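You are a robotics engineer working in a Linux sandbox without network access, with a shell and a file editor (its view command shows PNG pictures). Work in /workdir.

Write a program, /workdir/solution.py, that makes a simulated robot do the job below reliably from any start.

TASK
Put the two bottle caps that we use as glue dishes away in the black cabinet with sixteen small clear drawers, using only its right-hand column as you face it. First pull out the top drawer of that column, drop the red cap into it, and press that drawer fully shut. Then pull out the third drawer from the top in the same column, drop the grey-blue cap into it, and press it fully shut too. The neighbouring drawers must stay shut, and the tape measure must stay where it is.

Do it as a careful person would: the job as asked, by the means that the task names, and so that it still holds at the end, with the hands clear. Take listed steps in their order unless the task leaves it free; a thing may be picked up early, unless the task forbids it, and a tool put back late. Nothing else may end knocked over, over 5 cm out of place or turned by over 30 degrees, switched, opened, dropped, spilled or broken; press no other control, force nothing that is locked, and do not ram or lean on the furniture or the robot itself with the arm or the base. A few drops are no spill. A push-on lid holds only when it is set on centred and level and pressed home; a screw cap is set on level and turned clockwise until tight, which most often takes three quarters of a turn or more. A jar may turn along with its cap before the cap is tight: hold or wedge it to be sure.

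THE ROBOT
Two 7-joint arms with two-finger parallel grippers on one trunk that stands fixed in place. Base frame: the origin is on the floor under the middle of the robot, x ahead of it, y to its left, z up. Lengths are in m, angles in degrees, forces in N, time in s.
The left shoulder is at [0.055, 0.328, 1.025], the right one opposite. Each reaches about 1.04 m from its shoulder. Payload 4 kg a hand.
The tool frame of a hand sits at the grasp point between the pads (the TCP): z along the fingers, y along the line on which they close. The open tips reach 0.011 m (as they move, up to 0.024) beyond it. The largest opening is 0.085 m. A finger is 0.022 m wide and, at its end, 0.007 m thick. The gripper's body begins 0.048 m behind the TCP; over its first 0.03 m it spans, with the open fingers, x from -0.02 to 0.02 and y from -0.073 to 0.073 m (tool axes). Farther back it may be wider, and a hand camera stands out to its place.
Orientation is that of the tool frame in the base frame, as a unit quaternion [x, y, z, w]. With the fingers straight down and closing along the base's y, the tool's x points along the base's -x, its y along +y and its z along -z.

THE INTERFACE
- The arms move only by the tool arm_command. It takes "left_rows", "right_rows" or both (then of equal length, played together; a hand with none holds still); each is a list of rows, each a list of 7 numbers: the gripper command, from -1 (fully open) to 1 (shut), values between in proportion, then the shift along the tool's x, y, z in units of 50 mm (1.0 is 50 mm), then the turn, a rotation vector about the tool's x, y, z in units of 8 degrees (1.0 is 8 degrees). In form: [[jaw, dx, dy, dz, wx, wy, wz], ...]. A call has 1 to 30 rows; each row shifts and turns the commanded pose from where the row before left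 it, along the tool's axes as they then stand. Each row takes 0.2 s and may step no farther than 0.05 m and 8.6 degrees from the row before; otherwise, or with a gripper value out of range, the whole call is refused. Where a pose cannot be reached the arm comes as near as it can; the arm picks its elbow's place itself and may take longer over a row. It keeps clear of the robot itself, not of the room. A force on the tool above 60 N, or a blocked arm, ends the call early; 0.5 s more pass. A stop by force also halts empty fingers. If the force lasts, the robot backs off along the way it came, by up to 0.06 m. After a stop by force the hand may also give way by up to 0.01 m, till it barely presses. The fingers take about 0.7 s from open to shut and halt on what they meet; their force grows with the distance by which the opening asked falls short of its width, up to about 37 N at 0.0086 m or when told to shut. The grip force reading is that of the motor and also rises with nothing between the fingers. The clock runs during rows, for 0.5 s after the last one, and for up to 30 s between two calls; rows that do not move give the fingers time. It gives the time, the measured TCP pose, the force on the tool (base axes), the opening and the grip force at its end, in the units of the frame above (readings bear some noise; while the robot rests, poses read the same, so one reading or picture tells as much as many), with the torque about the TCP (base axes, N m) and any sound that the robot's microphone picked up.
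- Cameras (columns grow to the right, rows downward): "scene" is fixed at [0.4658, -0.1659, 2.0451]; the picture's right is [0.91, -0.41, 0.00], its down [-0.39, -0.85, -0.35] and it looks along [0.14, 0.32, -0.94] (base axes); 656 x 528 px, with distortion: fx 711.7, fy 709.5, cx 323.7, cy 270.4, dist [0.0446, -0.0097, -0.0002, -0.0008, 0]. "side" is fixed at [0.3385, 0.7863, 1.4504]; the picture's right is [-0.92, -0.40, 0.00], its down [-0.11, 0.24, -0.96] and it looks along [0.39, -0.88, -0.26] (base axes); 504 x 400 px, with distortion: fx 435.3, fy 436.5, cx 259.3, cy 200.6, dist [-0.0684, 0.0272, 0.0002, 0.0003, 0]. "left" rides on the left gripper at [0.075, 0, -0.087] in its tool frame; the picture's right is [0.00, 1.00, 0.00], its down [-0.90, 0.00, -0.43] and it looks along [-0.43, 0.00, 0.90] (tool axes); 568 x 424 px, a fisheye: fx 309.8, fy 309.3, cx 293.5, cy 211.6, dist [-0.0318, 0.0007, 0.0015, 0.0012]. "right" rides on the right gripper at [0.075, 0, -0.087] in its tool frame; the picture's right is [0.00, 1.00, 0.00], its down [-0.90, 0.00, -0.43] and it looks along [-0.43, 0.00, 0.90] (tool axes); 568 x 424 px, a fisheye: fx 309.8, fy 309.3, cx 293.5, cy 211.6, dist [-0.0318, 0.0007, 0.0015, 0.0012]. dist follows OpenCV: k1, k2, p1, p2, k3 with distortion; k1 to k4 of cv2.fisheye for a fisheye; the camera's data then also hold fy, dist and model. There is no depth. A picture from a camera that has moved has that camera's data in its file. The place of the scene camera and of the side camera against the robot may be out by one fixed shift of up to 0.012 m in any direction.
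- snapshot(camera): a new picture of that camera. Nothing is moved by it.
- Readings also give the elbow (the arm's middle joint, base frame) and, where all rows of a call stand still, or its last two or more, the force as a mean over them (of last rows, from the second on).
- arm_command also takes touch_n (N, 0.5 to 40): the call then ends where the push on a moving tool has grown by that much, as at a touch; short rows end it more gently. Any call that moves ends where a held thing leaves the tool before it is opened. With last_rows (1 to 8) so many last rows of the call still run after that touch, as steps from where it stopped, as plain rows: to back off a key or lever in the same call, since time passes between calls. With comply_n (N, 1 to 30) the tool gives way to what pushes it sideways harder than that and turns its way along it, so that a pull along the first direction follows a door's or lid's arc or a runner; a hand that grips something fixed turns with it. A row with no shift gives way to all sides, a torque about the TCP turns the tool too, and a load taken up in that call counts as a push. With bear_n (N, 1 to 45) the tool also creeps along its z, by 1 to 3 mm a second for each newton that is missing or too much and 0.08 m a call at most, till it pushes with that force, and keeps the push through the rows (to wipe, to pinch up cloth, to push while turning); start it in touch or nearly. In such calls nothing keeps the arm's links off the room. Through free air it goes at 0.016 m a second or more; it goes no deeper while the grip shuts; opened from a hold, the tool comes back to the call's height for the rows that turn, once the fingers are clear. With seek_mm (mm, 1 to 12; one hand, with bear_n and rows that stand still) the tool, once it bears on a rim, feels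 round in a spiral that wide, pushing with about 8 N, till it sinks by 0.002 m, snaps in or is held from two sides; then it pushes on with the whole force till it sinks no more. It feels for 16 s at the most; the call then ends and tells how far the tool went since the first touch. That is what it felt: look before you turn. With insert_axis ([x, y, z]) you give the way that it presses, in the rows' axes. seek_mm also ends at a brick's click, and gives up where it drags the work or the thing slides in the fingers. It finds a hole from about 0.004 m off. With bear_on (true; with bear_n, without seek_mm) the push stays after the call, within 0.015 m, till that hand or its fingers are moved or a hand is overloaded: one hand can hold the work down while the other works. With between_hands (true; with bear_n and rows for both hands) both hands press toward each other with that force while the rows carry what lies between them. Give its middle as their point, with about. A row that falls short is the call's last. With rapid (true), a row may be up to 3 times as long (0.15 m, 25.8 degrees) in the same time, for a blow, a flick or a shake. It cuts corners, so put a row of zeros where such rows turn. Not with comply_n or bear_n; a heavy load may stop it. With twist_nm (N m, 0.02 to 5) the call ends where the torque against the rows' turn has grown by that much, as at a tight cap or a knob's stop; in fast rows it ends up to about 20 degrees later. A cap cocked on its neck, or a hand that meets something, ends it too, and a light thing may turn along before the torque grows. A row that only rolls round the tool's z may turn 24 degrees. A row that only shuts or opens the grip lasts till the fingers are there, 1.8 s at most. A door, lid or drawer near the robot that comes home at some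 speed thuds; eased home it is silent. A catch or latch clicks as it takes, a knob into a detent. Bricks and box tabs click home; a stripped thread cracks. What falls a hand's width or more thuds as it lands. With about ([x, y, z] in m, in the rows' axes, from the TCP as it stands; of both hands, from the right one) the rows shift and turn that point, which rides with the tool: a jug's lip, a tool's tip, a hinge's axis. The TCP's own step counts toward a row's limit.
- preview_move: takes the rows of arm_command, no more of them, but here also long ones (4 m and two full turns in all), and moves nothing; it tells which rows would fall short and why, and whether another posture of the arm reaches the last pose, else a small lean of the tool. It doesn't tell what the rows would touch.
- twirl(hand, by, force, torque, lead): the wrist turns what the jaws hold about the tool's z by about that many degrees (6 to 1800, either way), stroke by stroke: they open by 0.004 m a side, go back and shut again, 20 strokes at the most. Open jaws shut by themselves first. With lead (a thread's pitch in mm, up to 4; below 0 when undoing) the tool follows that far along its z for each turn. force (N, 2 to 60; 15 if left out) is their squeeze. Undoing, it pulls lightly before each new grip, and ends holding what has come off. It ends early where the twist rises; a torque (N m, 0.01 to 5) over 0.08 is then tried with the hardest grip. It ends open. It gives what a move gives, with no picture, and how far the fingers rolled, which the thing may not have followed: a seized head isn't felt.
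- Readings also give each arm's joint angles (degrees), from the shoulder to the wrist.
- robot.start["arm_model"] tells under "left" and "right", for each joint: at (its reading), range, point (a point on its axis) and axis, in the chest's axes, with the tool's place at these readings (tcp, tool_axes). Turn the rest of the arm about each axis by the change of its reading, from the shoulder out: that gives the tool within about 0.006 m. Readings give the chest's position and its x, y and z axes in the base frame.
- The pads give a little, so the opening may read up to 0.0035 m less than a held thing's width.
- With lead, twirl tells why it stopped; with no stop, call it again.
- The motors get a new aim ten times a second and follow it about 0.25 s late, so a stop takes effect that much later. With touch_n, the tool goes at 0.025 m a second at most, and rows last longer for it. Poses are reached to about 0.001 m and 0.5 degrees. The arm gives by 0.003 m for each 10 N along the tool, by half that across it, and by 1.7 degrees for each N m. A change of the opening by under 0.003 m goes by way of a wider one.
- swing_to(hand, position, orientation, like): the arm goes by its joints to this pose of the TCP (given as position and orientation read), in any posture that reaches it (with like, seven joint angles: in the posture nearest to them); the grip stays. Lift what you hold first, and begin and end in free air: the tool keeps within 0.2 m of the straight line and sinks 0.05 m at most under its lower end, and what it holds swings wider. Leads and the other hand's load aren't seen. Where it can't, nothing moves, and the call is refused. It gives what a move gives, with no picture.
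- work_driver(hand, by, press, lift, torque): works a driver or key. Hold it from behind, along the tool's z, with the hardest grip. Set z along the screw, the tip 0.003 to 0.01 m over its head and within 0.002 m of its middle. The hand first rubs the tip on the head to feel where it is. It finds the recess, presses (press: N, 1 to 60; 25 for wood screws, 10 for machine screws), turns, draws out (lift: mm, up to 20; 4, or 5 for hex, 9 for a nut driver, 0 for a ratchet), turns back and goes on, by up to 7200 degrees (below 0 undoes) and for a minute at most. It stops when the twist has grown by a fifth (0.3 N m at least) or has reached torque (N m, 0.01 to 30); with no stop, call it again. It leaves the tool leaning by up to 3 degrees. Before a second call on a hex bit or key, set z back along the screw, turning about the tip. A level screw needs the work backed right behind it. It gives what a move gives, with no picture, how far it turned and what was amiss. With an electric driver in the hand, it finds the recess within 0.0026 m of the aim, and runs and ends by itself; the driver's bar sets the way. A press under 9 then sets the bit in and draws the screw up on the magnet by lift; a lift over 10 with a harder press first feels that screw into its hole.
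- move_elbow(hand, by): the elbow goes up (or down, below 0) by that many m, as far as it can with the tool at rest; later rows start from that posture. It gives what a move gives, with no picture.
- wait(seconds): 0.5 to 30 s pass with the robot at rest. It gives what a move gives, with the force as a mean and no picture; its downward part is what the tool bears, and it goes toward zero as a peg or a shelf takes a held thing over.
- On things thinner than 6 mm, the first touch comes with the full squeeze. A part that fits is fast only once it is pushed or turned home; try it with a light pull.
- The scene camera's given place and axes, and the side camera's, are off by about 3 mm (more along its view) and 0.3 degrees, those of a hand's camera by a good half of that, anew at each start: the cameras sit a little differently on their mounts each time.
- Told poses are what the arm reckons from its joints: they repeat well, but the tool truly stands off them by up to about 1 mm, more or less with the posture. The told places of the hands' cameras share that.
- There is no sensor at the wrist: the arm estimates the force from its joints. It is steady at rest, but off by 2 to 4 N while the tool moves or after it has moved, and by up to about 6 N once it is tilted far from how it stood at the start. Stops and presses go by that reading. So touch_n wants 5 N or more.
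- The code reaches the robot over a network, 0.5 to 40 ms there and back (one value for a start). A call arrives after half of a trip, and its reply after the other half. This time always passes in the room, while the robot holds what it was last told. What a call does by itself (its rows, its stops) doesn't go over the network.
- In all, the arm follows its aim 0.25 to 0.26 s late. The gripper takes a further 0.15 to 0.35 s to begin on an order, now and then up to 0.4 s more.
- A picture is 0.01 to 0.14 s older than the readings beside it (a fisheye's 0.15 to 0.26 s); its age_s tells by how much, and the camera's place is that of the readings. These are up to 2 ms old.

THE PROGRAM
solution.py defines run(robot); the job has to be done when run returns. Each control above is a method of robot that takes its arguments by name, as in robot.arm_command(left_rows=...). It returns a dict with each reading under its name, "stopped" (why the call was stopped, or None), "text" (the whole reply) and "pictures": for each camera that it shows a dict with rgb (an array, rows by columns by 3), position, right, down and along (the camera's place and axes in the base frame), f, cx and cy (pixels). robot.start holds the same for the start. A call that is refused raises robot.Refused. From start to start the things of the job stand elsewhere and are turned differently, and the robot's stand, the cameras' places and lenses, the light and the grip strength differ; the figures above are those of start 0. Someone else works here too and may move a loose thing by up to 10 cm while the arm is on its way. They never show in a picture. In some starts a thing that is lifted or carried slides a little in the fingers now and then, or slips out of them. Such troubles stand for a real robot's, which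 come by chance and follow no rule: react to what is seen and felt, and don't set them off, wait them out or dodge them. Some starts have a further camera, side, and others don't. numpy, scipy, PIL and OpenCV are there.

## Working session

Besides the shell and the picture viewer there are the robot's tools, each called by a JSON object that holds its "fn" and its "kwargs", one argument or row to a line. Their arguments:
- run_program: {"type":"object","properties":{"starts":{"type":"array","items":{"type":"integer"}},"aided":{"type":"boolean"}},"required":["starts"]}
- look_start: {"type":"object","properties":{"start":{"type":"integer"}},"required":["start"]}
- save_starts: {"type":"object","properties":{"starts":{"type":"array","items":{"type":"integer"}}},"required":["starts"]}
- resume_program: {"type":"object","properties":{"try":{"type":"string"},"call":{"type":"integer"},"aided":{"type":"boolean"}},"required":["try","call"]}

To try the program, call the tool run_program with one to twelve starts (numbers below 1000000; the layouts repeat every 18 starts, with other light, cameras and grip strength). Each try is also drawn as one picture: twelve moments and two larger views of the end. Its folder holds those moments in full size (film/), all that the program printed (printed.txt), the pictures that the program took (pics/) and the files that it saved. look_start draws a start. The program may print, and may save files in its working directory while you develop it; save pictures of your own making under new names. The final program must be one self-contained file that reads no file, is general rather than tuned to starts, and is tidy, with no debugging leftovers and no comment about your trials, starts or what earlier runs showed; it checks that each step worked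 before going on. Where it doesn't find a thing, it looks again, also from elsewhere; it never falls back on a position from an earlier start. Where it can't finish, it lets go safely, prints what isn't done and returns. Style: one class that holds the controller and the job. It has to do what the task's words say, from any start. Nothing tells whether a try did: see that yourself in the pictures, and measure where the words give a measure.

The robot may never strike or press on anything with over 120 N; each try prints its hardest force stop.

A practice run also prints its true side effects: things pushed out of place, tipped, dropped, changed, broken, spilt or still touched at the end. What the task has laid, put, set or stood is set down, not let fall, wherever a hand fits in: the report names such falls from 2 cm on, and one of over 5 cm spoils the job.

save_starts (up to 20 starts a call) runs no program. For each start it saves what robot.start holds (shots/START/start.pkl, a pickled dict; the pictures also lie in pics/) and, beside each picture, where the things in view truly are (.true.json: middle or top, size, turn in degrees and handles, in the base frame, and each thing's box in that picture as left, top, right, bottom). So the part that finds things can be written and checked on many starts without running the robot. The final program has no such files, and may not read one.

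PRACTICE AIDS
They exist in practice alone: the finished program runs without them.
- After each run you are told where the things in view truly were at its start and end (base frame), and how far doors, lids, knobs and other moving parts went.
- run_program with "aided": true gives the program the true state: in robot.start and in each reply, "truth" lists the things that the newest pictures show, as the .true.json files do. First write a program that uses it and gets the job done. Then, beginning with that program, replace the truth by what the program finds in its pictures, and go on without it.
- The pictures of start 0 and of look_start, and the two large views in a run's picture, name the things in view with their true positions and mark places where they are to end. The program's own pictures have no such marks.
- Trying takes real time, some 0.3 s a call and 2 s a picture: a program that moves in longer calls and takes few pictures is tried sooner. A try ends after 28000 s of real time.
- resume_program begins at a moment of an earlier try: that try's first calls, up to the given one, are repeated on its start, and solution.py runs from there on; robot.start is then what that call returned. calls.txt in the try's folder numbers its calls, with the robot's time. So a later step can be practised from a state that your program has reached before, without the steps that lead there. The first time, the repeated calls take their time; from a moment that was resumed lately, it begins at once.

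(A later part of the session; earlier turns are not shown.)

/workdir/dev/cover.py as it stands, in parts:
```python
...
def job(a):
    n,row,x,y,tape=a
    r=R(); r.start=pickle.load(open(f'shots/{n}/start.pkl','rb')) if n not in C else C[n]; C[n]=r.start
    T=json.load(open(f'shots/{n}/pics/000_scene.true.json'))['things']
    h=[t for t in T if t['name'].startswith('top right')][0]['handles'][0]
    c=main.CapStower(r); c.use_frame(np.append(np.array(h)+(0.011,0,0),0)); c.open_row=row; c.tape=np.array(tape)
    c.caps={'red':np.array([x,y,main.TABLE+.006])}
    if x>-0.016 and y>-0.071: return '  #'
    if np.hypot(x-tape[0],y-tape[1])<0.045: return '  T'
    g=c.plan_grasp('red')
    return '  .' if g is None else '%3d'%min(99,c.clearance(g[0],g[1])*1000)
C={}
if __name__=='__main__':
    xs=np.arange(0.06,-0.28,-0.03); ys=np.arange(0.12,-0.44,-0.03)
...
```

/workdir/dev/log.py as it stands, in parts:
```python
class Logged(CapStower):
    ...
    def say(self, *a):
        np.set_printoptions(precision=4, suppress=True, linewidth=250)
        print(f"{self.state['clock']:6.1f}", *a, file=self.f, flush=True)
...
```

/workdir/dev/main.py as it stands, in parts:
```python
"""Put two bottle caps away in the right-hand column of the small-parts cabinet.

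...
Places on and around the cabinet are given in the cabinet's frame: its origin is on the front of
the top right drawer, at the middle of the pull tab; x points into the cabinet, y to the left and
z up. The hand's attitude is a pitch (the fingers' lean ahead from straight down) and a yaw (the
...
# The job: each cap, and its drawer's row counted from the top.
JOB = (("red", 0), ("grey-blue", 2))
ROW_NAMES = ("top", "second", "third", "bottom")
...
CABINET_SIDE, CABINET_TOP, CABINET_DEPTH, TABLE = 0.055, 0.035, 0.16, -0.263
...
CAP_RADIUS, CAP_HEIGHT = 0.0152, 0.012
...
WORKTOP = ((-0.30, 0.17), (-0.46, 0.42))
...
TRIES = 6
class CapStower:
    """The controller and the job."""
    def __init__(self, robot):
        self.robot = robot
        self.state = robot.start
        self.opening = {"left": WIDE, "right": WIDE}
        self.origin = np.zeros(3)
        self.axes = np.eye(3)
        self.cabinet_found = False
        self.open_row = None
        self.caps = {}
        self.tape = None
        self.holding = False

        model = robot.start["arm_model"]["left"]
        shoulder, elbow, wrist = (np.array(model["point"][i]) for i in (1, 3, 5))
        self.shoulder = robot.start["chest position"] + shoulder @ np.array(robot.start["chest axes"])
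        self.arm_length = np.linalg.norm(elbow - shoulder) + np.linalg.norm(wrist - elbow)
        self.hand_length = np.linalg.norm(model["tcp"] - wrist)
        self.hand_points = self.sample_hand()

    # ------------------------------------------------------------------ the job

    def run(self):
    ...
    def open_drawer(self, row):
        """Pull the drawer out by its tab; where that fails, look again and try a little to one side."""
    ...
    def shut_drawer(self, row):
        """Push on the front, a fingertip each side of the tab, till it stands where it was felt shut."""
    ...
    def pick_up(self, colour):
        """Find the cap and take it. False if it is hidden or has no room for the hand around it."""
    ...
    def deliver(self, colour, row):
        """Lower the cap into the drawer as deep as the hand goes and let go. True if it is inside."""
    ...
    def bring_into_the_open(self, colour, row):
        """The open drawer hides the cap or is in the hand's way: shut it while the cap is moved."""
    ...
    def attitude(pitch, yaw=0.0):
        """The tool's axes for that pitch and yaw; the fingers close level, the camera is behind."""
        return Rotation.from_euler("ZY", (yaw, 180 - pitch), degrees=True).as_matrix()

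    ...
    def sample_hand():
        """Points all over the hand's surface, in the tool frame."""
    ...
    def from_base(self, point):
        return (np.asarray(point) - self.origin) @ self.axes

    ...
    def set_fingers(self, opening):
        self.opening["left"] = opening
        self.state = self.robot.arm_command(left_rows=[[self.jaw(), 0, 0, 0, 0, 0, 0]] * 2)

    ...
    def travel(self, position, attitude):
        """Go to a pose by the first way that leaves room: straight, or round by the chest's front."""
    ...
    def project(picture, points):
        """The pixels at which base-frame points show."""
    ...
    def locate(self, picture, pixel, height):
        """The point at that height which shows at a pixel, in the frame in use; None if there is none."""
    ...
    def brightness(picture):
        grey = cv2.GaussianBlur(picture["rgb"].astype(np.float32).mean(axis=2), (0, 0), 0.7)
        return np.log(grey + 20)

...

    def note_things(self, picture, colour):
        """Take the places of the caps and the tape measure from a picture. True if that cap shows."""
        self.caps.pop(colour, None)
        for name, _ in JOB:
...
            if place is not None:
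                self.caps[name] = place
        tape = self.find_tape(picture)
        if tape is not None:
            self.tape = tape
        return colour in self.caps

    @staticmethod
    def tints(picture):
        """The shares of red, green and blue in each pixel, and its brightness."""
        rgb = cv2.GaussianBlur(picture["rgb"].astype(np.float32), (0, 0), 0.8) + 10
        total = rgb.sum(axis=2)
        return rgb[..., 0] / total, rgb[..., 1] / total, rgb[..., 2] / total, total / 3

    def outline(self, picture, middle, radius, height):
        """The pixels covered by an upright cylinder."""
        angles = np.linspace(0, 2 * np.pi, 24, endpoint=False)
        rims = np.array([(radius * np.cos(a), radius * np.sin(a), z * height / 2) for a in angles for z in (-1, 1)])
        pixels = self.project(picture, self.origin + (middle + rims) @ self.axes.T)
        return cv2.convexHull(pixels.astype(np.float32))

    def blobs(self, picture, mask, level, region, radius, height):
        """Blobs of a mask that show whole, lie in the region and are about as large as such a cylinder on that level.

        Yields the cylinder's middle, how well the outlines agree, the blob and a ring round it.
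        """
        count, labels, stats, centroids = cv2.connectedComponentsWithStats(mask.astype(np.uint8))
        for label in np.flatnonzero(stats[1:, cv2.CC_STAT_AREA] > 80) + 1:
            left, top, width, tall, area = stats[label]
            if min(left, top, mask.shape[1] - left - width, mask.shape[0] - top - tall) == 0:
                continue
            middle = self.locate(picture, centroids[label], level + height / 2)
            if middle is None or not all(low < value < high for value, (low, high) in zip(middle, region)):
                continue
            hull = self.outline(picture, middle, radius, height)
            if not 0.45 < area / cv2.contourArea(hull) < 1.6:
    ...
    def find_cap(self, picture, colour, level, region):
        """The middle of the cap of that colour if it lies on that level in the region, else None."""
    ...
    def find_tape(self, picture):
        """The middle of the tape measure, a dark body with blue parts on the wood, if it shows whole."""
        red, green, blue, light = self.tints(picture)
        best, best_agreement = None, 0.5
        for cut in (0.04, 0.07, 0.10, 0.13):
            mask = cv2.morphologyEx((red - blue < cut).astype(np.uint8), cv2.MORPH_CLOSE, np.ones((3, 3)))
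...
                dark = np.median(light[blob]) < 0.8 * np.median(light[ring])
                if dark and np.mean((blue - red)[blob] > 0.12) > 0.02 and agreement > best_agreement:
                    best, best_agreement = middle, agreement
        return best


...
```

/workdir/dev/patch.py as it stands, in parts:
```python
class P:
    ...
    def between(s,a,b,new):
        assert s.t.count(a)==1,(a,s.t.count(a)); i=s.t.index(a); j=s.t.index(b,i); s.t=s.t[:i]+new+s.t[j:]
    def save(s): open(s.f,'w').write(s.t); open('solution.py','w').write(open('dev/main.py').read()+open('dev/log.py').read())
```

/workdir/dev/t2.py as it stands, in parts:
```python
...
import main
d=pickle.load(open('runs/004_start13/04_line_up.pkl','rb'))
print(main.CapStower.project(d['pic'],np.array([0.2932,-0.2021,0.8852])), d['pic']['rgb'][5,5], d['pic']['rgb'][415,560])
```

View /workdir/pics/a.png

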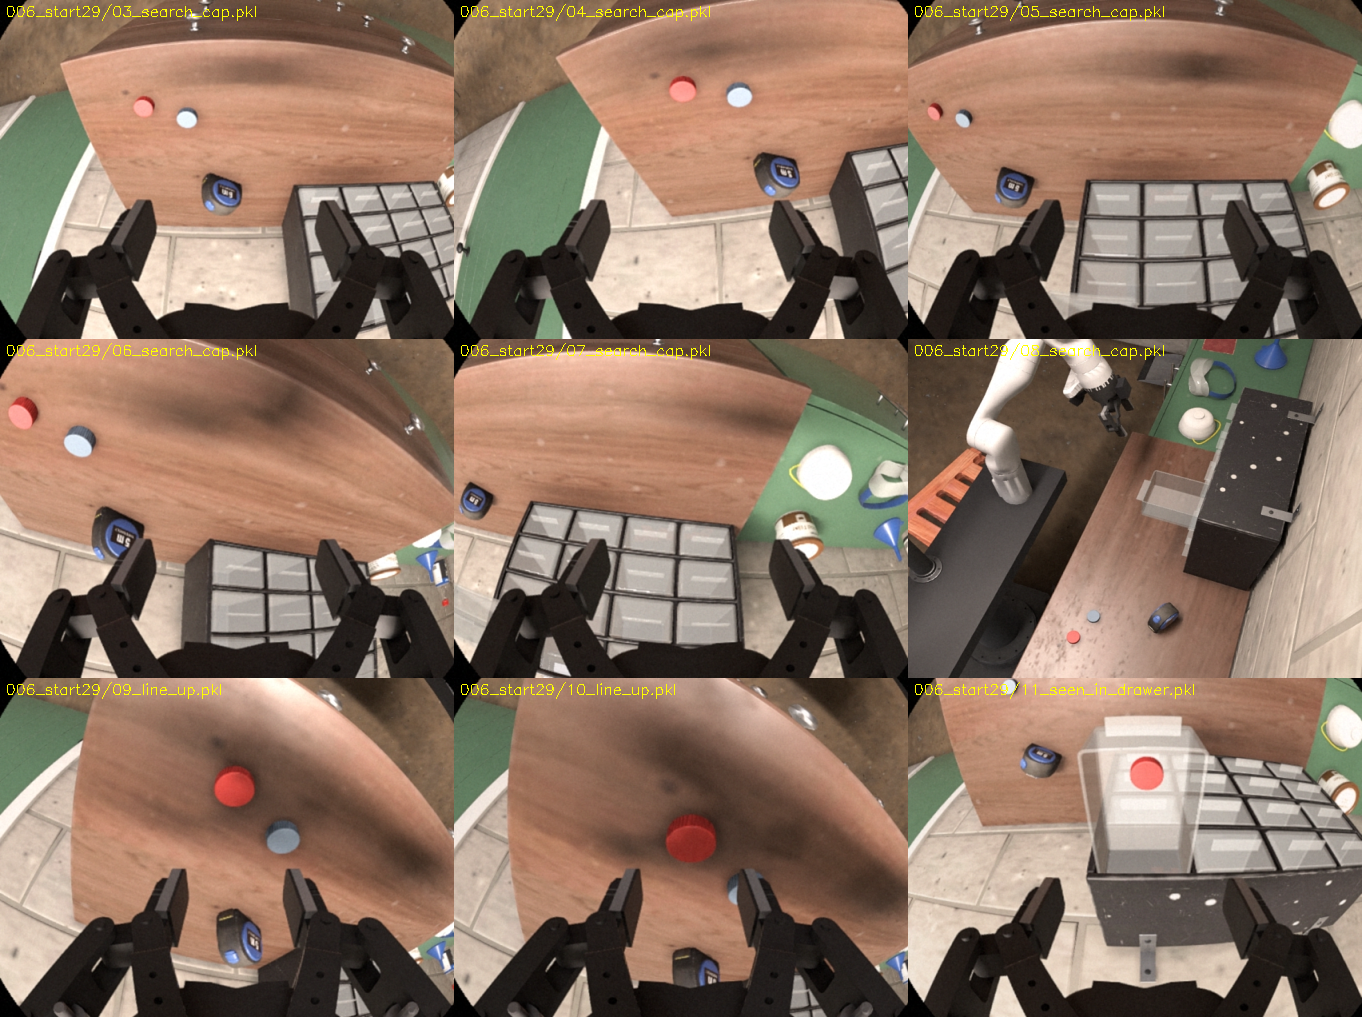

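```bash
cd /workdir; cat > dev/data.py <<'E'
import sys,re,json,glob,pickle,os,numpy as np
sys.path.insert(0,'dev'); import main
class R: pass
_r=R(); _r.start=pickle.load(open('shots/0/start.pkl','rb'))
def ctl(d):
    c=main.CapStower(_r); c.origin=d['origin']; c.axes=d['axes']; return c
def nums(t): return [float(x) for x in re.findall(r'-?\d+\.?\d*(?:e-?\d+)?',t)]
def items(pattern='runs/0*'):
    """(file, data, colour, base position, level) of the cap sought in each picture"""
    for run in sorted(glob.glob(pattern)):
        if not os.path.exists(run+'/log.txt'): continue
        L=open(run+'/log.txt').read().split('\n'); seq=[]
        for i,l in enumerate(L):
            m=re.match(r'\s*[\d.]+ look (\d+)',l)
            if not m: continue
            f=glob.glob(f'{run}/{int(m.group(1)):02d}_*.pkl')[0]
            if 'note_things' in L[i+1]:
                c=re.search(r"\['(.*?)'\]",L[i+1]).group(1); p=re.search(r"'%s': array\(\[(.*?)\]"%c,L[i+1])
                seq.append([f,c,np.array(nums(p.group(1))) if p else None])
        for i,(f,c,p) in enumerate(seq):
            if p is None: p=next((q for _,k,q in seq[i:] if k==c and q is not None),None)
            if p is not None: yield f,pickle.load(open(f,'rb')),c,p
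E
cat > dev/t3.py <<'E'
from data import *
seen=set()
for f,d,col,p in items():
    key=(f.split('/')[1],col)
    if key in seen: continue
    seen.add(key); pic=d['pic']; P=main.CapStower.project
    u=P(pic,p+(0,0,.006)).round().astype(int); ring=P(pic,p+np.array([(.03*np.cos(a),.03*np.sin(a),-.006) for a in np.arange(0,6.2,.3)])).round().astype(int)
    c=np.median(pic['rgb'][u[1]-3:u[1]+4,u[0]-3:u[0]+4].reshape(-1,3),0); w=np.median(pic['rgb'][ring[:,1],ring[:,0]],0)
    print(key[0][4:],col[0],c.astype(int),w.astype(int),end=' | ' if col=='red' else '\n')
E
python3 dev/t3.py
```

```text
start0 r [242 113 101] [157 105  77] | start0 g [180 183 182] [156 106  79]
start13 r [205  78  70] [116  83  65] | start13 g [82 88 92] [74 54 43]
start1 r [180  65  57] [99 67 51] | start1 g [85 88 90] [86 61 47]
start14 r [255 144 136] [184 129 104] | start14 g [185 193 202] [152 113  92]
start2 r [255 109 104] [160 120 102] | start2 g [157 169 189] [132  97  82]
start3 r [249 152 149] [183 139 119] | start3 g [173 195 218] [164 130 114]
start5 r [243 103  95] [148 102  83] | start5 g [160 169 182] [136  94  75]
start6 r [251 146 136] [178 131 101] | start6 g [114 119 123] [126  90  71]
start7 r [255 105  89] [154 107  78] | start7 g [155 159 157] [129  87  61]
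start8 r [255 105  90] [146 103  79] | start8 g [128 134 135] [115  84  65]
start22 r [246 133 124] [174 116  91] | start22 g [197 200 207] [169 118  91]
start27 r [226 111  99] [144 103  80] | start27 g [178 193 199] [151 110  84]
start28 r [229  87  79] [125  88  70] | start28 g [138 148 157] [118  83  66]
start29 r [255 178 169] [212 154 124] | start29 g [213 221 230] [190 136 114]
start30 r [235  83  73] [119  89  75] | start30 g [168 180 192] [136  97  76]
start33 r [255  91  77] [150  96  72] | start33 g [165 163 163] [138  93  70]
start34 r [250 107  97] [120  85  67] | start34 g [143 146 149] [133  91  71]
start35 r [255  98  86] [140  98  78] | start35 g [138 144 150] [109  78  61]
```

{"fn": "save_starts", "kwargs": {
  "starts": [100,101,102,103,104,105,106,107,108,109,110,111,112,113,114,115,116,117,118,119]
}}

```text
shots/100: start.pkl, pics/000_scene.true.json, pics/000_right.true.json, pics/000_left.true.json, pics/000_side.true.json
shots/101: start.pkl, pics/000_scene.true.json, pics/000_right.true.json, pics/000_left.true.json, pics/000_side.true.json
shots/102: start.pkl, pics/000_scene.true.json, pics/000_right.true.json, pics/000_left.true.json, pics/000_side.true.json
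shots/103: start.pkl, pics/000_scene.true.json, pics/000_right.true.json, pics/000_left.true.json, pics/000_side.true.json
shots/104: start.pkl, pics/000_scene.true.json, pics/000_right.true.json, pics/000_left.true.json, pics/000_side.true.json
shots/105: start.pkl, pics/000_scene.true.json, pics/000_right.true.json, pics/000_left.true.json, pics/000_side.true.json
shots/106: start.pkl, pics/000_scene.true.json, pics/000_right.true.json, pics/000_left.true.json, pics/000_side.true.json
shots/107: start.pkl, pics/000_scene.true.json, pics/000_right.true.json, pics/000_left.true.json, pics/000_side.true.json
shots/108: start.pkl, pics/000_scene.true.json, pics/000_right.true.json, pics/000_left.true.json, pics/000_side.true.json
shots/109: start.pkl, pics/000_scene.true.json, pics/000_right.true.json, pics/000_left.true.json, pics/000_side.true.json
shots/110: start.pkl, pics/000_scene.true.json, pics/000_right.true.json, pics/000_left.true.json, pics/000_side.true.json
shots/111: start.pkl, pics/000_scene.true.json, pics/000_right.true.json, pics/000_left.true.json, pics/000_side.true.json
shots/112: start.pkl, pics/000_scene.true.json, pics/000_right.true.json, pics/000_left.true.json, pics/000_side.true.json
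shots/113: start.pkl, pics/000_scene.true.json, pics/000_right.true.json, pics/000_left.true.json, pics/000_side.true.json
shots/114: start.pkl, pics/000_scene.true.json, pics/000_right.true.json, pics/000_left.true.json, pics/000_side.true.json
shots/115: start.pkl, pics/000_scene.true.json, pics/000_right.true.json, pics/000_left.true.json, pics/000_side.true.json
shots/116: start.pkl, pics/000_scene.true.json, pics/000_right.true.json, pics/000_left.true.json, pics/000_side.true.json
shots/117: start.pkl, pics/000_scene.true.json, pics/000_right.true.json, pics/000_left.true.json, pics/000_side.true.json
shots/118: start.pkl, pics/000_scene.true.json, pics/000_right.true.json, pics/000_left.true.json, pics/000_side.true.json
shots/119: start.pkl, pics/000_scene.true.json, pics/000_right.true.json, pics/000_left.true.json, pics/000_side.true.json
```

{"fn": "save_starts", "kwargs": {
  "starts": [120,121,122,123,124,125,126,127,128,129,130,131,132,133,134,135,136,137,138,139]
}}

```text
shots/120: start.pkl, pics/000_scene.true.json, pics/000_right.true.json, pics/000_left.true.json, pics/000_side.true.json
shots/121: start.pkl, pics/000_scene.true.json, pics/000_right.true.json, pics/000_left.true.json, pics/000_side.true.json
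shots/122: start.pkl, pics/000_scene.true.json, pics/000_right.true.json, pics/000_left.true.json, pics/000_side.true.json
shots/123: start.pkl, pics/000_scene.true.json, pics/000_right.true.json, pics/000_left.true.json, pics/000_side.true.json
shots/124: start.pkl, pics/000_scene.true.json, pics/000_right.true.json, pics/000_left.true.json, pics/000_side.true.json
shots/125: start.pkl, pics/000_scene.true.json, pics/000_right.true.json, pics/000_left.true.json, pics/000_side.true.json
shots/126: start.pkl, pics/000_scene.true.json, pics/000_right.true.json, pics/000_left.true.json, pics/000_side.true.json
shots/127: start.pkl, pics/000_scene.true.json, pics/000_right.true.json, pics/000_left.true.json, pics/000_side.true.json
shots/128: start.pkl, pics/000_scene.true.json, pics/000_right.true.json, pics/000_left.true.json, pics/000_side.true.json
shots/129: start.pkl, pics/000_scene.true.json, pics/000_right.true.json, pics/000_left.true.json, pics/000_side.true.json
shots/130: start.pkl, pics/000_scene.true.json, pics/000_right.true.json, pics/000_left.true.json, pics/000_side.true.json
shots/131: start.pkl, pics/000_scene.true.json, pics/000_right.true.json, pics/000_left.true.json, pics/000_side.true.json
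shots/132: start.pkl, pics/000_scene.true.json, pics/000_right.true.json, pics/000_left.true.json, pics/000_side.true.json
shots/133: start.pkl, pics/000_scene.true.json, pics/000_right.true.json, pics/000_left.true.json, pics/000_side.true.json
shots/134: start.pkl, pics/000_scene.true.json, pics/000_right.true.json, pics/000_left.true.json, pics/000_side.true.json
shots/135: start.pkl, pics/000_scene.true.json, pics/000_right.true.json, pics/000_left.true.json, pics/000_side.true.json
shots/136: start.pkl, pics/000_scene.true.json, pics/000_right.true.json, pics/000_left.true.json, pics/000_side.true.json
shots/137: start.pkl, pics/000_scene.true.json, pics/000_right.true.json, pics/000_left.true.json, pics/000_side.true.json
shots/138: start.pkl, pics/000_scene.true.json, pics/000_right.true.json, pics/000_left.true.json, pics/000_side.true.json
shots/139: start.pkl, pics/000_scene.true.json, pics/000_right.true.json, pics/000_left.true.json, pics/000_side.true.json
```

```bash
cd /workdir; cat > dev/t4.py <<'E'
from data import *
import cv2
def truth(n):
    T=json.load(open(f'shots/{n}/pics/000_scene.true.json'))['things']
    o=np.array([t for t in T if t['name'].startswith('top right')][0]['handles'][0])+(0.011,0,0)
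    return o,[np.array(t['centre']) for t in T if t['name']=='bottle cap']
def starts():
    for n in sorted(int(x) for x in os.listdir('shots')):
        s=pickle.load(open(f'shots/{n}/start.pkl','rb')); o,caps=truth(n)
        assert np.allclose(o,truth(n%18)[0]),n
        yield n,s,o,caps
if __name__=='__main__':
    tiles={'scene':[],'right':[]}
    for n,s,o,caps in starts():
        for cam in tiles:
            pic=s['pictures'][cam]; im=np.pad(pic['rgb'],((40,40),(40,40),(0,0))); t=[]
            for c in caps:
                u=np.clip(main.CapStower.project(pic,c).round().astype(int),-15,(im.shape[1]-66,im.shape[0]-66))+40; t.append(im[u[1]-25:u[1]+25,u[0]-25:u[0]+25,::-1])
            t=np.hstack(t).copy(); cv2.putText(t,str(n),(1,9),0,.35,(0,255,255),1); tiles[cam].append(t)
    rows=[]
    for cam,t in tiles.items():
        t+= [t[0]*0]*(-len(t)%12); rows+=[np.hstack(t[i:i+12]) for i in range(0,len(t),12)]
    cv2.imwrite('pics/a.png',np.vstack(rows))
E
python3 dev/t4.py
```

```text
(no output)
```

View /workdir/pics/a.png

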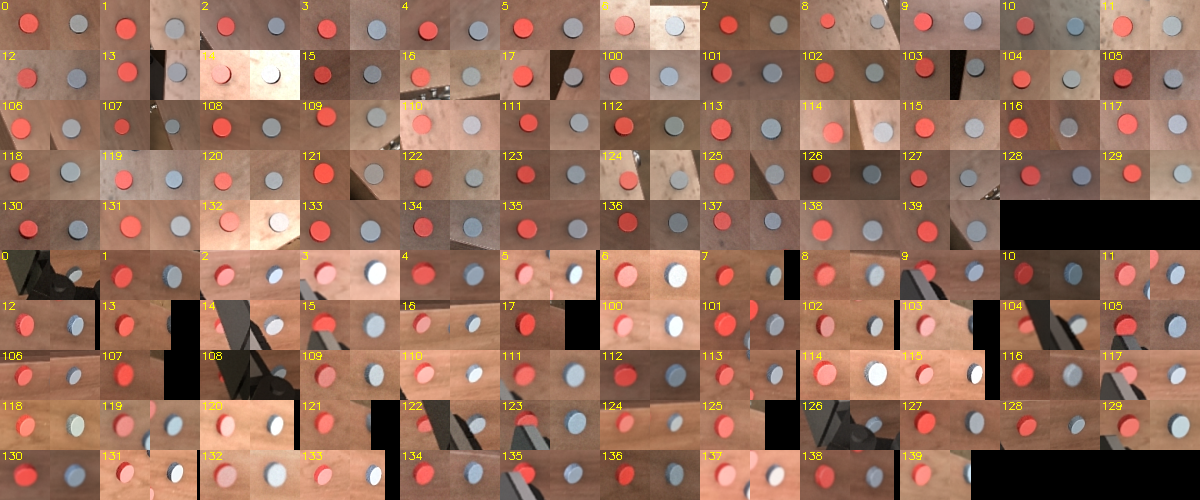

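```bash
cd /workdir; python3 - <<'E'
import sys; sys.path.insert(0,'dev'); from patch import P
p=P()
p.between('''    def find_cap(self, picture''','''    def find_tape(''','''    def find_cap(self, picture, colour, level, region):
        """The middle of the cap of that colour if it lies on that level in the region, else None."""
        candidates = self.cap_candidates(picture, colour, level, region)
        agreement, middle = max(candidates, key=lambda candidate: candidate[0], default=(0, None))
        return middle if agreement > 0.7 else None

    def cap_candidates(self, picture, colour, level, region):
        """Blobs of that cap's colour, cut out at many thresholds: how cap-like each is, and its middle.

        The red cap is told from the wood by its hue, which lasts where the picture is too bright.
        """
        red, green, blue, _ = self.tints(picture)
        if colour == "red":
            tint, cuts, step = red - 3 * green + 2 * blue, np.geomspace(0.03, 0.45, 16) - 0.03, 0.03
        else:
            tint, cuts, step = blue - red, np.arange(-0.21, 0.13, 0.015), 0.05
        for cut in cuts:
            for middle, agreement, blob, ring in self.blobs(picture, tint > cut, level, region, CAP_RADIUS, CAP_HEIGHT):
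                r, g, b = (np.median(share[blob]) for share in (red, green, blue))
                if colour == "red":
                    coloured = r - g > 0.05 and abs(g - b) < 0.35 * (r - g)
                else:
                    coloured = -0.08 < b - r < 0.27 and r - g < 0.04
                if coloured and np.median(tint[blob]) - np.median(tint[ring]) > step:
                    yield agreement, middle

''')
p.save()
E
cat > dev/t5.py <<'E'
from data import *
from t4 import starts
from multiprocessing import Pool
def alter(pic,gain,cast):
    pic=dict(pic); pic['rgb']=np.clip(pic['rgb']*np.array(cast)*gain,0,255).astype(np.uint8); return pic
def ev(a):
    name,pic,d,col,p=a; c=ctl(d); q=c.from_base(p); good=0; err=np.nan; bad=(0,None)
    for ag,m in c.cap_candidates(pic,col,main.TABLE,main.WORKTOP):
        e=np.linalg.norm((m-q)[:2])
        if e<0.025:
            if ag>good: good,err=ag,e
        elif ag>bad[0]: bad=(ag,main.CapStower.project(pic,c.origin+c.axes@m).round())
    return name,col,good,err,bad
if __name__=='__main__':
    mode=sys.argv[1]; J=[]
    if mode=='starts':
        for n,s,o,caps in starts():
            for cam in('scene','right'):
                for col,p in zip(('red','grey-blue'),caps):
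                    T=json.load(open(f'shots/{n}/pics/000_{cam}.true.json'))['things']
                    if any(t['name']=='bottle cap' and np.allclose(t['centre'],p) for t in T): J.append((f'{n}{cam[0]}',s['pictures'][cam],dict(origin=o,axes=np.eye(3)),col,p))
    else:
        g=float(sys.argv[2]); cast=eval(sys.argv[3])
        for f,d,col,p in items(sys.argv[4] if len(sys.argv)>4 else 'runs/0*'): J.append((f[9:].replace('start','').replace('_search_cap.pkl','s').replace('_line_up.pkl','l'),alter(d['pic'],g,cast),d,col,p))
    with Pool(2) as P: Rr=P.map(ev,J)
    for col in('red','grey-blue'):
        r=[x for x in Rr if x[1]==col]; g=np.array([x[2] for x in r])
        print(col,len(r),'agreement pct 5/50',np.percentile(g,(5,50)).round(2),'err95 %.1f'%(1000*np.nanpercentile([x[3] for x in r],95)),'MISS',' '.join(f'{x[0]}:{x[2]:.2f}' for x in r if x[2]<=.7))
        print('   false',' '.join(f'{x[0]}:{x[4][0]:.2f}{x[4][1]}' for x in sorted(r,key=lambda x:-x[4][0])[:6] if x[4][0]>0))
E
cd /workdir; time python3 dev/t5.py starts; python3 dev/t5.py runs 1 1,1,1;  python3 dev/t5.py runs 1.35 1.05,1,0.93; python3 dev/t5.py runs 1.35 0.95,1,1.07
```

```text
red 116 agreement pct 5/50 [0.74 0.96] err95 12.3 MISS 0r:0.00 14r:0.63 108r:0.00 126r:0.00
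   false 132s:0.50[342. 141.] 110s:0.49[496. 419.] 131s:0.49[526. 427.] 121s:0.48[447. 354.] 116s:0.48[499. 386.] 117s:0.47[480. 353.]
grey-blue 116 agreement pct 5/50 [0.   0.96] err95 11.9 MISS 0r:0.69 13r:0.00 14s:0.00 17r:0.00 103r:0.00 107r:0.00 121r:0.00 125r:0.00 139r:0.00
   false 120s:0.84[137. 492.] 137r:0.81[509. 312.] 119r:0.80[508. 311.] 125r:0.79[507. 316.] 107r:0.78[509. 314.] 100r:0.78[471. 293.]
red 79 agreement pct 5/50 [0.95 0.97] err95 1.7 MISS 29/07s:0.00
   false 5/04l:0.55[154. 327.] 34/12l:0.52[439. 325.] 6/05l:0.47[408. 366.] 34/09l:0.44[454. 310.] 35/04l:0.44[437. 326.] 29/10l:0.43[149. 320.]
grey-blue 57 agreement pct 5/50 [0.95 0.97] err95 0.1 MISS 
   false 29/13l:0.70[336. 327.] 3/10s:0.70[260. 257.] 3/13s:0.69[262. 259.] 3/14l:0.69[350. 356.] 3/11l:0.68[351. 354.] 5/07s:0.67[241. 272.]
red 79 agreement pct 5/50 [0.42 0.96] err95 8.4 MISS 14/03s:0.42 3/03s:0.46 6/03s:0.33 29/03s:0.00 29/04s:0.43 29/05s:0.62 29/06s:0.44 29/07s:0.00 34/11s:0.34
   false 34/12l:0.57[438. 325.] 5/04l:0.57[153. 327.] 35/04l:0.49[436. 326.] 28/04l:0.45[144. 326.] 34/04l:0.43[438. 319.] 30/05l:0.43[443. 325.]
grey-blue 57 agreement pct 5/50 [0.95 0.97] err95 0.2 MISS 
   false 0/07s:0.78[387. 243.] 29/13l:0.72[336. 327.] 27/09l:0.71[547. 334.] 0/08l:0.68[ 36. 258.] 35/09s:0.66[299. 274.] 13/10s:0.66[261. 262.]
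red 79 agreement pct 5/50 [0.89 0.96] err95 2.1 MISS 29/07s:0.00
   false 5/04l:0.53[156. 327.] 34/12l:0.48[440. 325.] 6/04l:0.48[401. 307.] 6/06l:0.46[411. 337.] 22/05l:0.45[198. 272.] 6/05l:0.44[444. 323.]
grey-blue 57 agreement pct 5/50 [0.95 0.97] err95 0.2 MISS 
   false 29/13l:0.72[336. 327.] 3/11l:0.71[351. 354.] 5/07s:0.70[241. 272.] 3/14l:0.70[350. 356.] 13/10s:0.66[262. 261.] 35/09s:0.66[299. 274.]
real	0m15.161s
user	0m27.715s
sys	0m0.433s
```

```bash
cd /workdir; cat > dev/t6.py <<'E'
from data import *
import cv2
from t5 import alter
def S(n,c): return pickle.load(open(f'shots/{n}/start.pkl','rb'))['pictures'][c]
def Rn(g): return pickle.load(open(glob.glob(g)[0],'rb'))['pic']
W=(1.05,1,.93)
L=[(S(120,'scene'),137,492),(S(137,'right'),509,312),(S(119,'right'),508,311),(S(100,'right'),471,293),(Rn('runs/004_start0/07*'),387,243),(Rn('runs/005_start3/10*'),260,257),(Rn('runs/006_start29/13*'),336,327),(Rn('runs/005_start3/11*'),351,354),(Rn('runs/005_start5/04*'),154,327),(S(132,'scene'),342,141),
(alter(Rn('runs/006_start29/03*'),1.35,W),180,133),(alter(Rn('runs/006_start29/04*'),1.35,W),285,111)]
T=[]
for p,x,y in L:
    im=np.pad(p['rgb'],((50,50),(50,50),(0,0)))[y:y+100,x:x+100,::-1]; T.append(cv2.resize(im,None,fx=2,fy=2,interpolation=cv2.INTER_CUBIC))
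cv2.imwrite('pics/a.png',np.vstack([np.hstack(T[:6]),np.hstack(T[6:])]))
E
python3 dev/t6.py
```

```text
(no output)
```

View /workdir/pics/a.png

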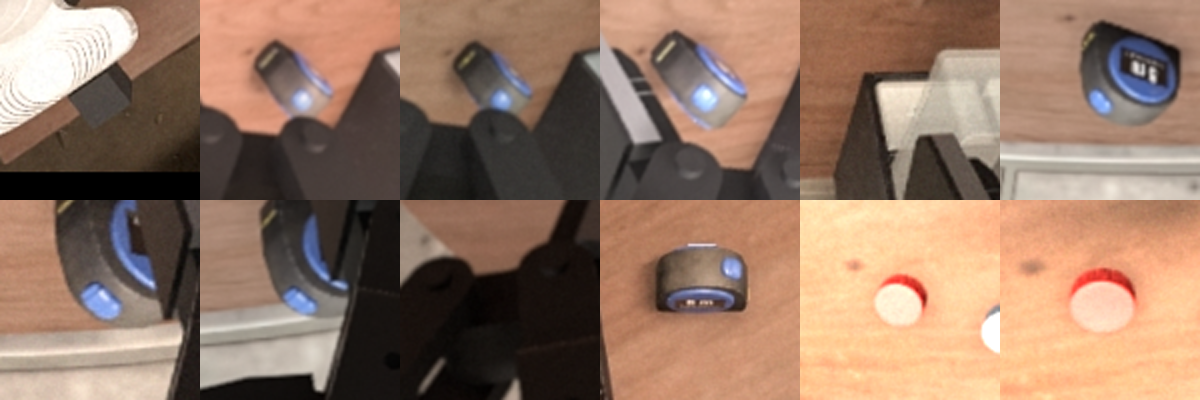

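```bash
cd /workdir; cat > dev/t7.py <<'E'
from data import *
from t4 import starts
from t5 import alter
from multiprocessing import Pool
def ev(a):
    name,pic,d,col,p=a; c=ctl(d); q=c.from_base(p); out=[]
    red,green,blue,light=c.tints(pic)
    tint,cuts=(red-3*green+2*blue,np.geomspace(0.03,0.45,16)-0.03) if col=='red' else (blue-red,np.arange(-0.21,0.13,0.015))
    for cut in cuts:
        for m,ag,blob,ring in c.blobs(pic,tint>cut,main.TABLE,main.WORKTOP,main.CAP_RADIUS,main.CAP_HEIGHT):
            e=np.linalg.norm((m-q)[:2]); M=np.median
            out.append((e<0.025,ag,M(tint[blob])-M(tint[ring]),M((red-green)[blob]),M((blue-red)[blob]),np.percentile((blue-red)[blob],90),M((blue-red)[ring]),M(light[blob]),M(light[ring]),np.percentile(light[ring],25),M((green-blue)[blob])))
    t=[o for o in out if o[0]]
    return name,col,max(t,key=lambda o:o[1]) if t else None,[o for o in out if not o[0] and o[1]>0.4]
if __name__=='__main__':
    J=[]
    for n,s,o,caps in starts():
        for cam in('scene','right'):
            for col,p in zip(('red','grey-blue'),caps): J.append((f'{n}{cam[0]}',s['pictures'][cam],dict(origin=o,axes=np.eye(3)),col,p))
    for f,d,col,p in items():
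        for g,cast in((1,(1,1,1)),(1.2,(1.05,1,.93)),(.7,(.95,1,1.07))): J.append((f[9:]+str(g),alter(d['pic'],g,cast),d,col,p))
    with Pool(2) as P: Rr=P.map(ev,J)
    pickle.dump(Rr,open('dev/feat.pkl','wb'))
    np.set_printoptions(precision=2,suppress=True,linewidth=200)
    print('ag step r-g b-r p90(b-r) ring(b-r) light ringlight ringlight25 g-b')
    for col in('red','grey-blue'):
        t=np.array([r[2][1:] for r in Rr if r[1]==col and r[2] and r[2][1]>.85]); f=np.array([o[1:] for r in Rr if r[1]==col for o in r[3]])
        print(col,len(t),len(f)); print(np.percentile(t,(0,1,50,99,100),axis=0))
E
python3 dev/t7.py
```

```text
ag step r-g b-r p90(b-r) ring(b-r) light ringlight ringlight25 g-b
red 337 2835
[[  0.86   0.04   0.1   -0.47  -0.42  -0.26  39.38  36.94  30.81  -0.01]
 [  0.91   0.06   0.11  -0.47  -0.41  -0.24  46.22  40.19  34.42  -0.  ]
 [  0.96   0.28   0.32  -0.35  -0.28  -0.16 128.52  99.02  88.69   0.02]
 [  0.99   0.35   0.43  -0.12  -0.1   -0.07 204.47 192.47 185.72   0.05]
 [  0.99   0.36   0.43  -0.11  -0.07  -0.03 216.09 241.18 235.26   0.05]]
grey-blue 274 1665
[[  0.9    0.09  -0.05  -0.05  -0.04  -0.25  40.06  30.57  22.47  -0.06]
 [  0.93   0.1   -0.04  -0.05  -0.04  -0.23  49.99  41.68  32.46  -0.06]
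 [  0.97   0.18  -0.01   0.02   0.03  -0.16 140.96  98.36  85.61  -0.01]
 [  0.99   0.22   0.02   0.1    0.1   -0.07 252.66 182.05 172.91   0.03]
 [  0.99   0.23   0.02   0.1    0.11  -0.04 258.57 190.28 185.18   0.04]]
```

```bash
cd /workdir; cat > dev/t8.py <<'E'
import pickle,numpy as np
np.set_printoptions(precision=2,suppress=True,linewidth=200)
Rr=pickle.load(open('dev/feat.pkl','rb'))
def ok(col,o):
    _,ag,step,rg,br,p90,rbr,l,rl,rl25,gb=o
    if col=='red': return step>.03 and rg>.06 and abs(gb)<.6*rg and rl25>30 and rbr<-.025
    return step>.07 and -.08<br and p90<.14 and rg<.04 and rbr<-.03 and rl25>.25*l and l>30
for col in('red','grey-blue'):
    print(col,'true lost',[(r[0],np.array(r[2][1:])) for r in Rr if r[1]==col and r[2] and r[2][1]>.85 and not ok(col,r[2])][:4])
    F=[]
    for r in Rr:
        f=[o for o in r[3] if ok(col,o)] if r[1]==col else []
        if f: F.append((r[0],np.array(max(f,key=lambda o:o[1])[1:])))
    print(len(F))
    for n,o in sorted(F,key=lambda x:-x[1][0])[:9]: print('  ',n,o)
E
python3 dev/t8.py
```

```text
red true lost []
15
   101s [ 0.56  0.06  0.11 -0.16 -0.15 -0.08 75.62 86.91 74.23  0.05]
   start6/05_line_up.pkl1.2 [ 0.55  0.06  0.13 -0.18 -0.14 -0.15 28.07 40.68 34.15  0.05]
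   start34/12_line_up.pkl1.2 [ 0.53  0.05  0.08 -0.11 -0.1  -0.1  32.2  49.87 41.95  0.03]
   start34/12_line_up.pkl1 [ 0.52  0.04  0.07 -0.08 -0.06 -0.06 28.92 43.97 37.08  0.01]
   121s [ 0.48  0.08  0.06 -0.07  0.06 -0.19 87.46 98.51 82.21  0.01]
   start6/05_line_up.pkl1 [ 0.47  0.03  0.07 -0.08 -0.07 -0.09 34.52 34.54 32.88  0.02]
   start29/09_line_up.pkl1.2 [ 0.46  0.04  0.06 -0.09 -0.08 -0.1  47.84 50.34 48.93  0.03]
   0s [  0.46   0.07   0.06  -0.07   0.07  -0.17  88.37 104.15  85.68   0.  ]
   start29/10_line_up.pkl1 [ 0.43  0.03  0.06 -0.08 -0.06 -0.08 29.44 37.59 35.58  0.02]
grey-blue true lost []
108
   120s [ 0.84  0.08  0.03 -0.05 -0.04 -0.13 83.45 75.67 72.21  0.02]
   137r [  0.81   0.09   0.01   0.02   0.06  -0.08 185.03 134.92 116.78  -0.03]
   125r [  0.79   0.09   0.     0.05   0.14  -0.05 144.2  113.15  92.91  -0.05]
   107r [  0.78   0.14  -0.     0.06   0.13  -0.08 118.77  93.03  65.64  -0.06]
   100r [  0.78   0.08   0.     0.03   0.1   -0.05 187.61 170.86 147.76  -0.03]
   1s [ 0.77  0.1   0.03 -0.06 -0.04 -0.16 91.88 89.32 86.23  0.02]
   125s [ 0.75  0.09  0.04 -0.07 -0.03 -0.15 93.21 76.87 72.1   0.03]
   13r [  0.75   0.14  -0.01   0.06   0.12  -0.08 136.51 108.07  91.4   -0.05]
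   7r [  0.74   0.09  -0.01   0.04   0.12  -0.05 109.72  82.51  56.7   -0.03]
```

```bash
cd /workdir; python3 - <<'E'
import sys; sys.path.insert(0,'dev'); from patch import P
p=P()
p.between('''    def note_things(self, picture''','''    def find_tape(''','''    def note_things(self, picture, colour):
        """Take the places of the caps and the tape measure from a picture. True if that cap shows."""
        for name, _ in JOB:
            place = self.find_cap(picture, name, TABLE, WORKTOP)
            if place is not None:
                self.caps[name] = place
            elif name == colour:
                self.caps.pop(name, None)
        tape = self.find_tape(picture)
        if tape is not None:
            self.tape = tape
        return colour in self.caps

    @staticmethod
    def tints(picture):
        """The shares of red, green and blue in each pixel, and its brightness."""
        rgb = cv2.GaussianBlur(picture["rgb"].astype(np.float32), (0, 0), 0.8) + 10
        total = rgb.sum(axis=2)
        return rgb[..., 0] / total, rgb[..., 1] / total, rgb[..., 2] / total, total / 3

    @staticmethod
    def cylinder(radius, length, axis=(0, 0, 1)):
        """Points on the two rims of a cylinder about its middle."""
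        angles = np.linspace(0, 2 * np.pi, 24, endpoint=False)
        rims = [(radius * np.cos(a), radius * np.sin(a), end * length / 2) for a in angles for end in (-1, 1)]
        return Rotation.align_vectors([axis], [(0, 0, 1)])[0].apply(rims)

    def blobs(self, picture, mask, level, region, shapes):
        """Blobs of a mask that show whole and could be one of the shapes, resting on that level in the region.

        Yields how well the outlines agree, the shape's middle, the blob and a ring round the blob.
        """
        count, labels, stats, centroids = cv2.connectedComponentsWithStats(mask.astype(np.uint8))
        for label in np.flatnonzero(stats[1:, cv2.CC_STAT_AREA] > 80) + 1:
            left, top, width, height, area = stats[label]
            if min(left, top, mask.shape[1] - left - width, mask.shape[0] - top - height) == 0:
                continue
            blob, agreement, place = labels == label, 0.5, None
            for shape in shapes:
                middle = self.locate(picture, centroids[label], level - shape[:, 2].min())
                if middle is None or not all(low < value < high for value, (low, high) in zip(middle, region)):
                    break
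                pixels = self.project(picture, self.origin + (middle + shape) @ self.axes.T)
                outline = cv2.convexHull(pixels.astype(np.float32))
                if not 0.25 < area / cv2.contourArea(outline) < 2:
                    break
                model = cv2.fillConvexPoly(np.zeros(mask.shape, np.uint8), np.int32(outline * 16), 1, shift=4) > 0
                overlap = np.count_nonzero(blob & model) / np.count_nonzero(blob | model)
                if overlap > agreement:
                    agreement, place = overlap, middle
            if place is not None:
                apart = cv2.distanceTransform((~blob).astype(np.uint8), cv2.DIST_L2, 3)
                yield agreement, place, blob, (apart > 2.5) & (apart < 6)

    def find_cap(self, picture, colour, level, region):
        """The middle of that cap if it rests on that level in the region, else None.

        A poorer match will do where the cap was seen last.
        """
        found = []
        for agreement, middle in self.cap_candidates(picture, colour, level, region):
            expected = colour in self.caps and np.linalg.norm(middle - self.caps[colour]) < 0.015
            if agreement > (0.65 if expected else 0.85):
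                found.append((agreement, middle))
        return max(found, key=lambda candidate: candidate[0])[1] if found else None

    def cap_candidates(self, picture, colour, level, region):
        """Blobs of that cap's colour, cut out at many thresholds: how cap-like each is, and its middle.

        The red cap is told from the wood by its hue, which lasts where the picture is too bright.
        """
        red, green, blue, light = self.tints(picture)
        if colour == "red":
            tint, cuts, least_step = red - 3 * green + 2 * blue, np.geomspace(0.02, 0.5, 18) - 0.04, 0.03
        else:
            tint, cuts, least_step = blue - red, np.arange(-0.21, 0.11, 0.015), 0.06
        for cut in cuts:
            for agreement, middle, blob, ring in self.blobs(picture, tint > cut, level, region, self.cap_shapes):
                r, g, b = (np.median(share[blob]) for share in (red, green, blue))
                if colour == "red":
                    coloured = r - g > 0.05 and abs(g - b) < 0.7 * (r - g)
                else:
                    coloured = b - r > -0.08 and r - g < 0.04 and np.percentile(tint[blob], 90) < 0.15
                stands_out = np.median(tint[blob]) - np.median(tint[ring]) > least_step
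                if coloured and stands_out and np.median(light[blob]) > 30:
                    yield agreement, middle

''')
p.rep('''            for middle, agreement, blob, ring in self.blobs(picture, mask, TABLE, WORKTOP, 0.027, 0.058):
''','''            for agreement, middle, blob, ring in self.blobs(picture, mask, TABLE, WORKTOP, [shape]):
''')
p.rep('''        best, best_agreement = None, 0.5
''','''        shape = self.cylinder(0.027, 0.058)
        best, best_agreement = None, 0.0
''')
p.rep('''        self.hand_points = self.sample_hand()
''','''        self.hand_points = self.sample_hand()
        flat_or_on_edge = [(0, 0, 1)] + [(np.cos(a), np.sin(a), 0) for a in np.arange(12) * np.pi / 12]
        self.cap_shapes = [self.cylinder(CAP_RADIUS, CAP_HEIGHT, axis) for axis in flat_or_on_edge]
''')
p.save()
E
sed -i 's/if x\[2\]<=.7/if x[2]<=.85/' dev/t5.py; time python3 dev/t5.py starts; python3 dev/t5.py runs 1 1,1,1;  python3 dev/t5.py runs 1.25 1.05,1,0.93; python3 dev/t5.py runs .6 0.95,1,1.07
```

```text
red 116 agreement pct 5/50 [0.8  0.96] err95 16.3 MISS 0r:0.00 9r:0.80 14r:0.81 108r:0.66 117r:0.80 123r:0.80 126r:0.00 135r:0.81 137r:0.79
   false 108s:0.71[ 52. 394.] 101s:0.68[ 54. 365.] 11s:0.63[344.  78.] 113s:0.56[347. 177.] 132s:0.54[ 88. 457.]
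grey-blue 116 agreement pct 5/50 [0.   0.97] err95 14.5 MISS 0r:0.69 6s:0.83 13r:0.00 14s:0.00 17r:0.00 103r:0.00 107r:0.00 108r:0.71 121r:0.00 125r:0.00 126r:0.84 132s:0.79 139r:0.00
   false 16r:0.93[538. 249.] 106r:0.87[463. 384.] 120s:0.85[137. 492.] 107r:0.85[509. 314.] 119r:0.84[508. 311.] 113s:0.84[261. 288.]
red 79 agreement pct 5/50 [0.95 0.96] err95 1.7 MISS 29/07s:0.00
   false 0/03s:0.63[261. 251.] 6/05l:0.58[380. 272.] 29/08s:0.52[422. 293.]
grey-blue 57 agreement pct 5/50 [0.95 0.97] err95 0.1 MISS 
   false 7/07s:0.80[296. 274.] 0/07s:0.73[264. 248.] 14/07s:0.68[217. 272.] 22/10s:0.65[234. 273.] 34/17l:0.64[206. 274.] 34/16l:0.64[547. 309.]
red 79 agreement pct 5/50 [0.86 0.96] err95 1.1 MISS 29/03s:0.00 29/04s:0.75 29/06s:0.83 29/07s:0.00
   false 28/04l:0.69[224. 312.] 29/08s:0.60[422. 292.] 6/05l:0.60[116. 330.] 34/12l:0.54[439. 324.] 35/05l:0.52[191. 374.] 29/09l:0.52[388. 351.]
grey-blue 57 agreement pct 5/50 [0.95 0.97] err95 0.1 MISS 
   false 33/08l:0.85[133. 293.] 0/07s:0.80[387. 243.] 7/07s:0.77[295. 275.] 0/08l:0.75[ 36. 258.] 29/13l:0.73[336. 327.] 35/09s:0.73[299. 274.]
red 79 agreement pct 5/50 [0.95 0.96] err95 6.7 MISS 29/07s:0.00
   false 6/05l:0.66[204. 282.]
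grey-blue 57 agreement pct 5/50 [0.95 0.97] err95 0.2 MISS 
   false 34/16l:0.68[546. 308.] 7/09l:0.63[197. 278.] 27/09l:0.60[199. 280.] 34/17l:0.58[209. 271.] 13/12l:0.53[195. 281.]
real	0m27.032s
user	0m46.584s
sys	0m0.541s
```

```bash
cd /workdir; python3 - <<'E'
s=open('dev/t6.py').read()
i=s.index('L=[');j=s.index('T=[]')
s=s[:i]+'''V=lambda g:alter(Rn(g),1.25,W)
L=[(S(16,'right'),538,249),(S(106,'right'),463,384),(S(113,'scene'),261,288),(Rn('runs/005_start7/07*'),296,274),(V('runs/006_start33/08*'),133,293),(V('runs/004_start0/08*'),36,258),(S(108,'scene'),52,394),(V('runs/006_start28/04*'),224,312),(S(6,'scene'),0,0),(S(137,'right'),0,0),(V('runs/006_start29/03*'),180,133),(V('runs/006_start29/04*'),285,111)]
'''+s[j:]
open('dev/t6.py','w').write(s)
E
python3 dev/t6.py
```

```text
(no output)
```

View /workdir/pics/a.png

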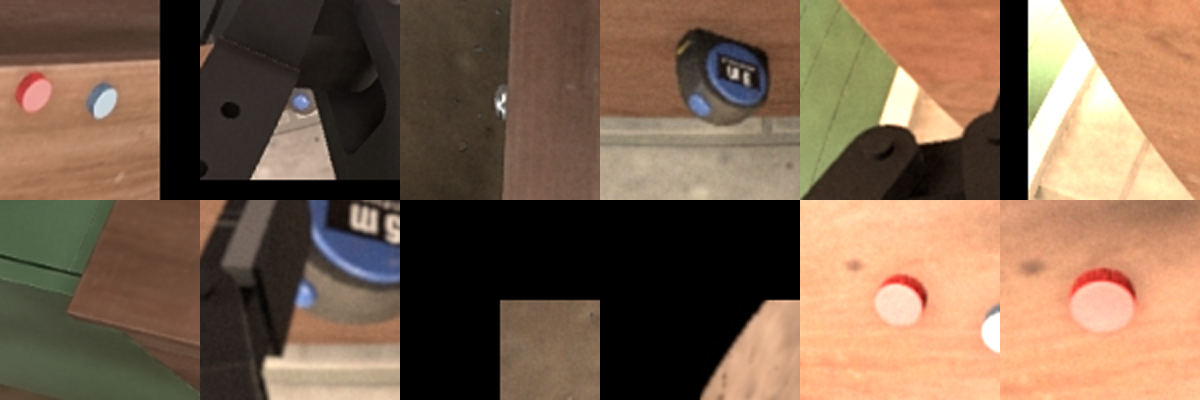

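```bash
cd /workdir; python3 - <<'E'
import sys; sys.path.insert(0,'dev'); from patch import P
p=P()
p.rep('''                overlap = np.count_nonzero(blob & model) / np.count_nonzero(blob | model)
''','''                overlap = np.count_nonzero(blob & model) / np.count_nonzero(blob | model)
                if shape is not shapes[0]:
                    overlap -= 0.05
''')
p.rep('''        Yields how well the outlines agree, the shape's middle, the blob and a ring round the blob.
''','''        Yields how well the outlines agree (the first shape is favoured), the shape's middle, the blob
        and a ring round the blob.
''')
p.rep("self.caps[colour]) < 0.015","self.caps[colour]) < 0.025")
p.save()
E
python3 dev/t5.py starts
cat > dev/drop.py <<'E'


class Dropper(Logged):
    """Practice only: lets the cap fall, to try the recovery."""
    def put_away(self, colour, row):
        self.open_drawer(row)
        rng = np.random.default_rng(int(abs(self.origin[0]) * 1e6))
        for pitch in (18, 45, 70, 85):
            if not self.pick_up(colour):
                self.bring_into_the_open(colour, row); continue
            p = np.array([rng.uniform(-.19, -.15), rng.uniform(-.24, -.16), TABLE + rng.uniform(.16, .28)])
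            self.travel(p, self.attitude(pitch, 0)); self.set_fingers(.06); self.holding = False
            self.state = self.robot.wait(seconds=2.0); self.caps.pop(colour, None)
            self.say('DROP', pitch, self.origin + p)
        for _ in range(TRIES):
            if not self.pick_up(colour):
                self.bring_into_the_open(colour, row)
            elif self.deliver(colour, row):
                return self.shut_drawer(row)


def run(robot):
    Dropper(robot).run()
E
cat dev/main.py dev/log.py dev/drop.py > solution.py; python3 -c "import solution"
```

```text
red 116 agreement pct 5/50 [0.76 0.96] err95 13.4 MISS 0r:0.00 9r:0.75 14r:0.76 15r:0.81 108r:0.61 117r:0.76 122r:0.81 123r:0.75 126r:0.00 135r:0.76 137r:0.77
   false 108s:0.71[ 52. 394.] 101s:0.65[ 68. 455.] 11s:0.58[344.  78.] 113s:0.56[347. 177.] 132s:0.53[ 88. 457.]
grey-blue 116 agreement pct 5/50 [0.   0.96] err95 11.9 MISS 0r:0.69 6s:0.83 13r:0.00 14s:0.00 17r:0.00 103r:0.00 107r:0.00 108r:0.71 121r:0.00 125r:0.00 126r:0.84 132s:0.79 139r:0.00
   false 16r:0.88[538. 249.] 120s:0.85[137. 492.] 106r:0.82[463. 384.] 137r:0.81[509. 312.] 119r:0.80[508. 311.] 107r:0.80[509. 314.]
```

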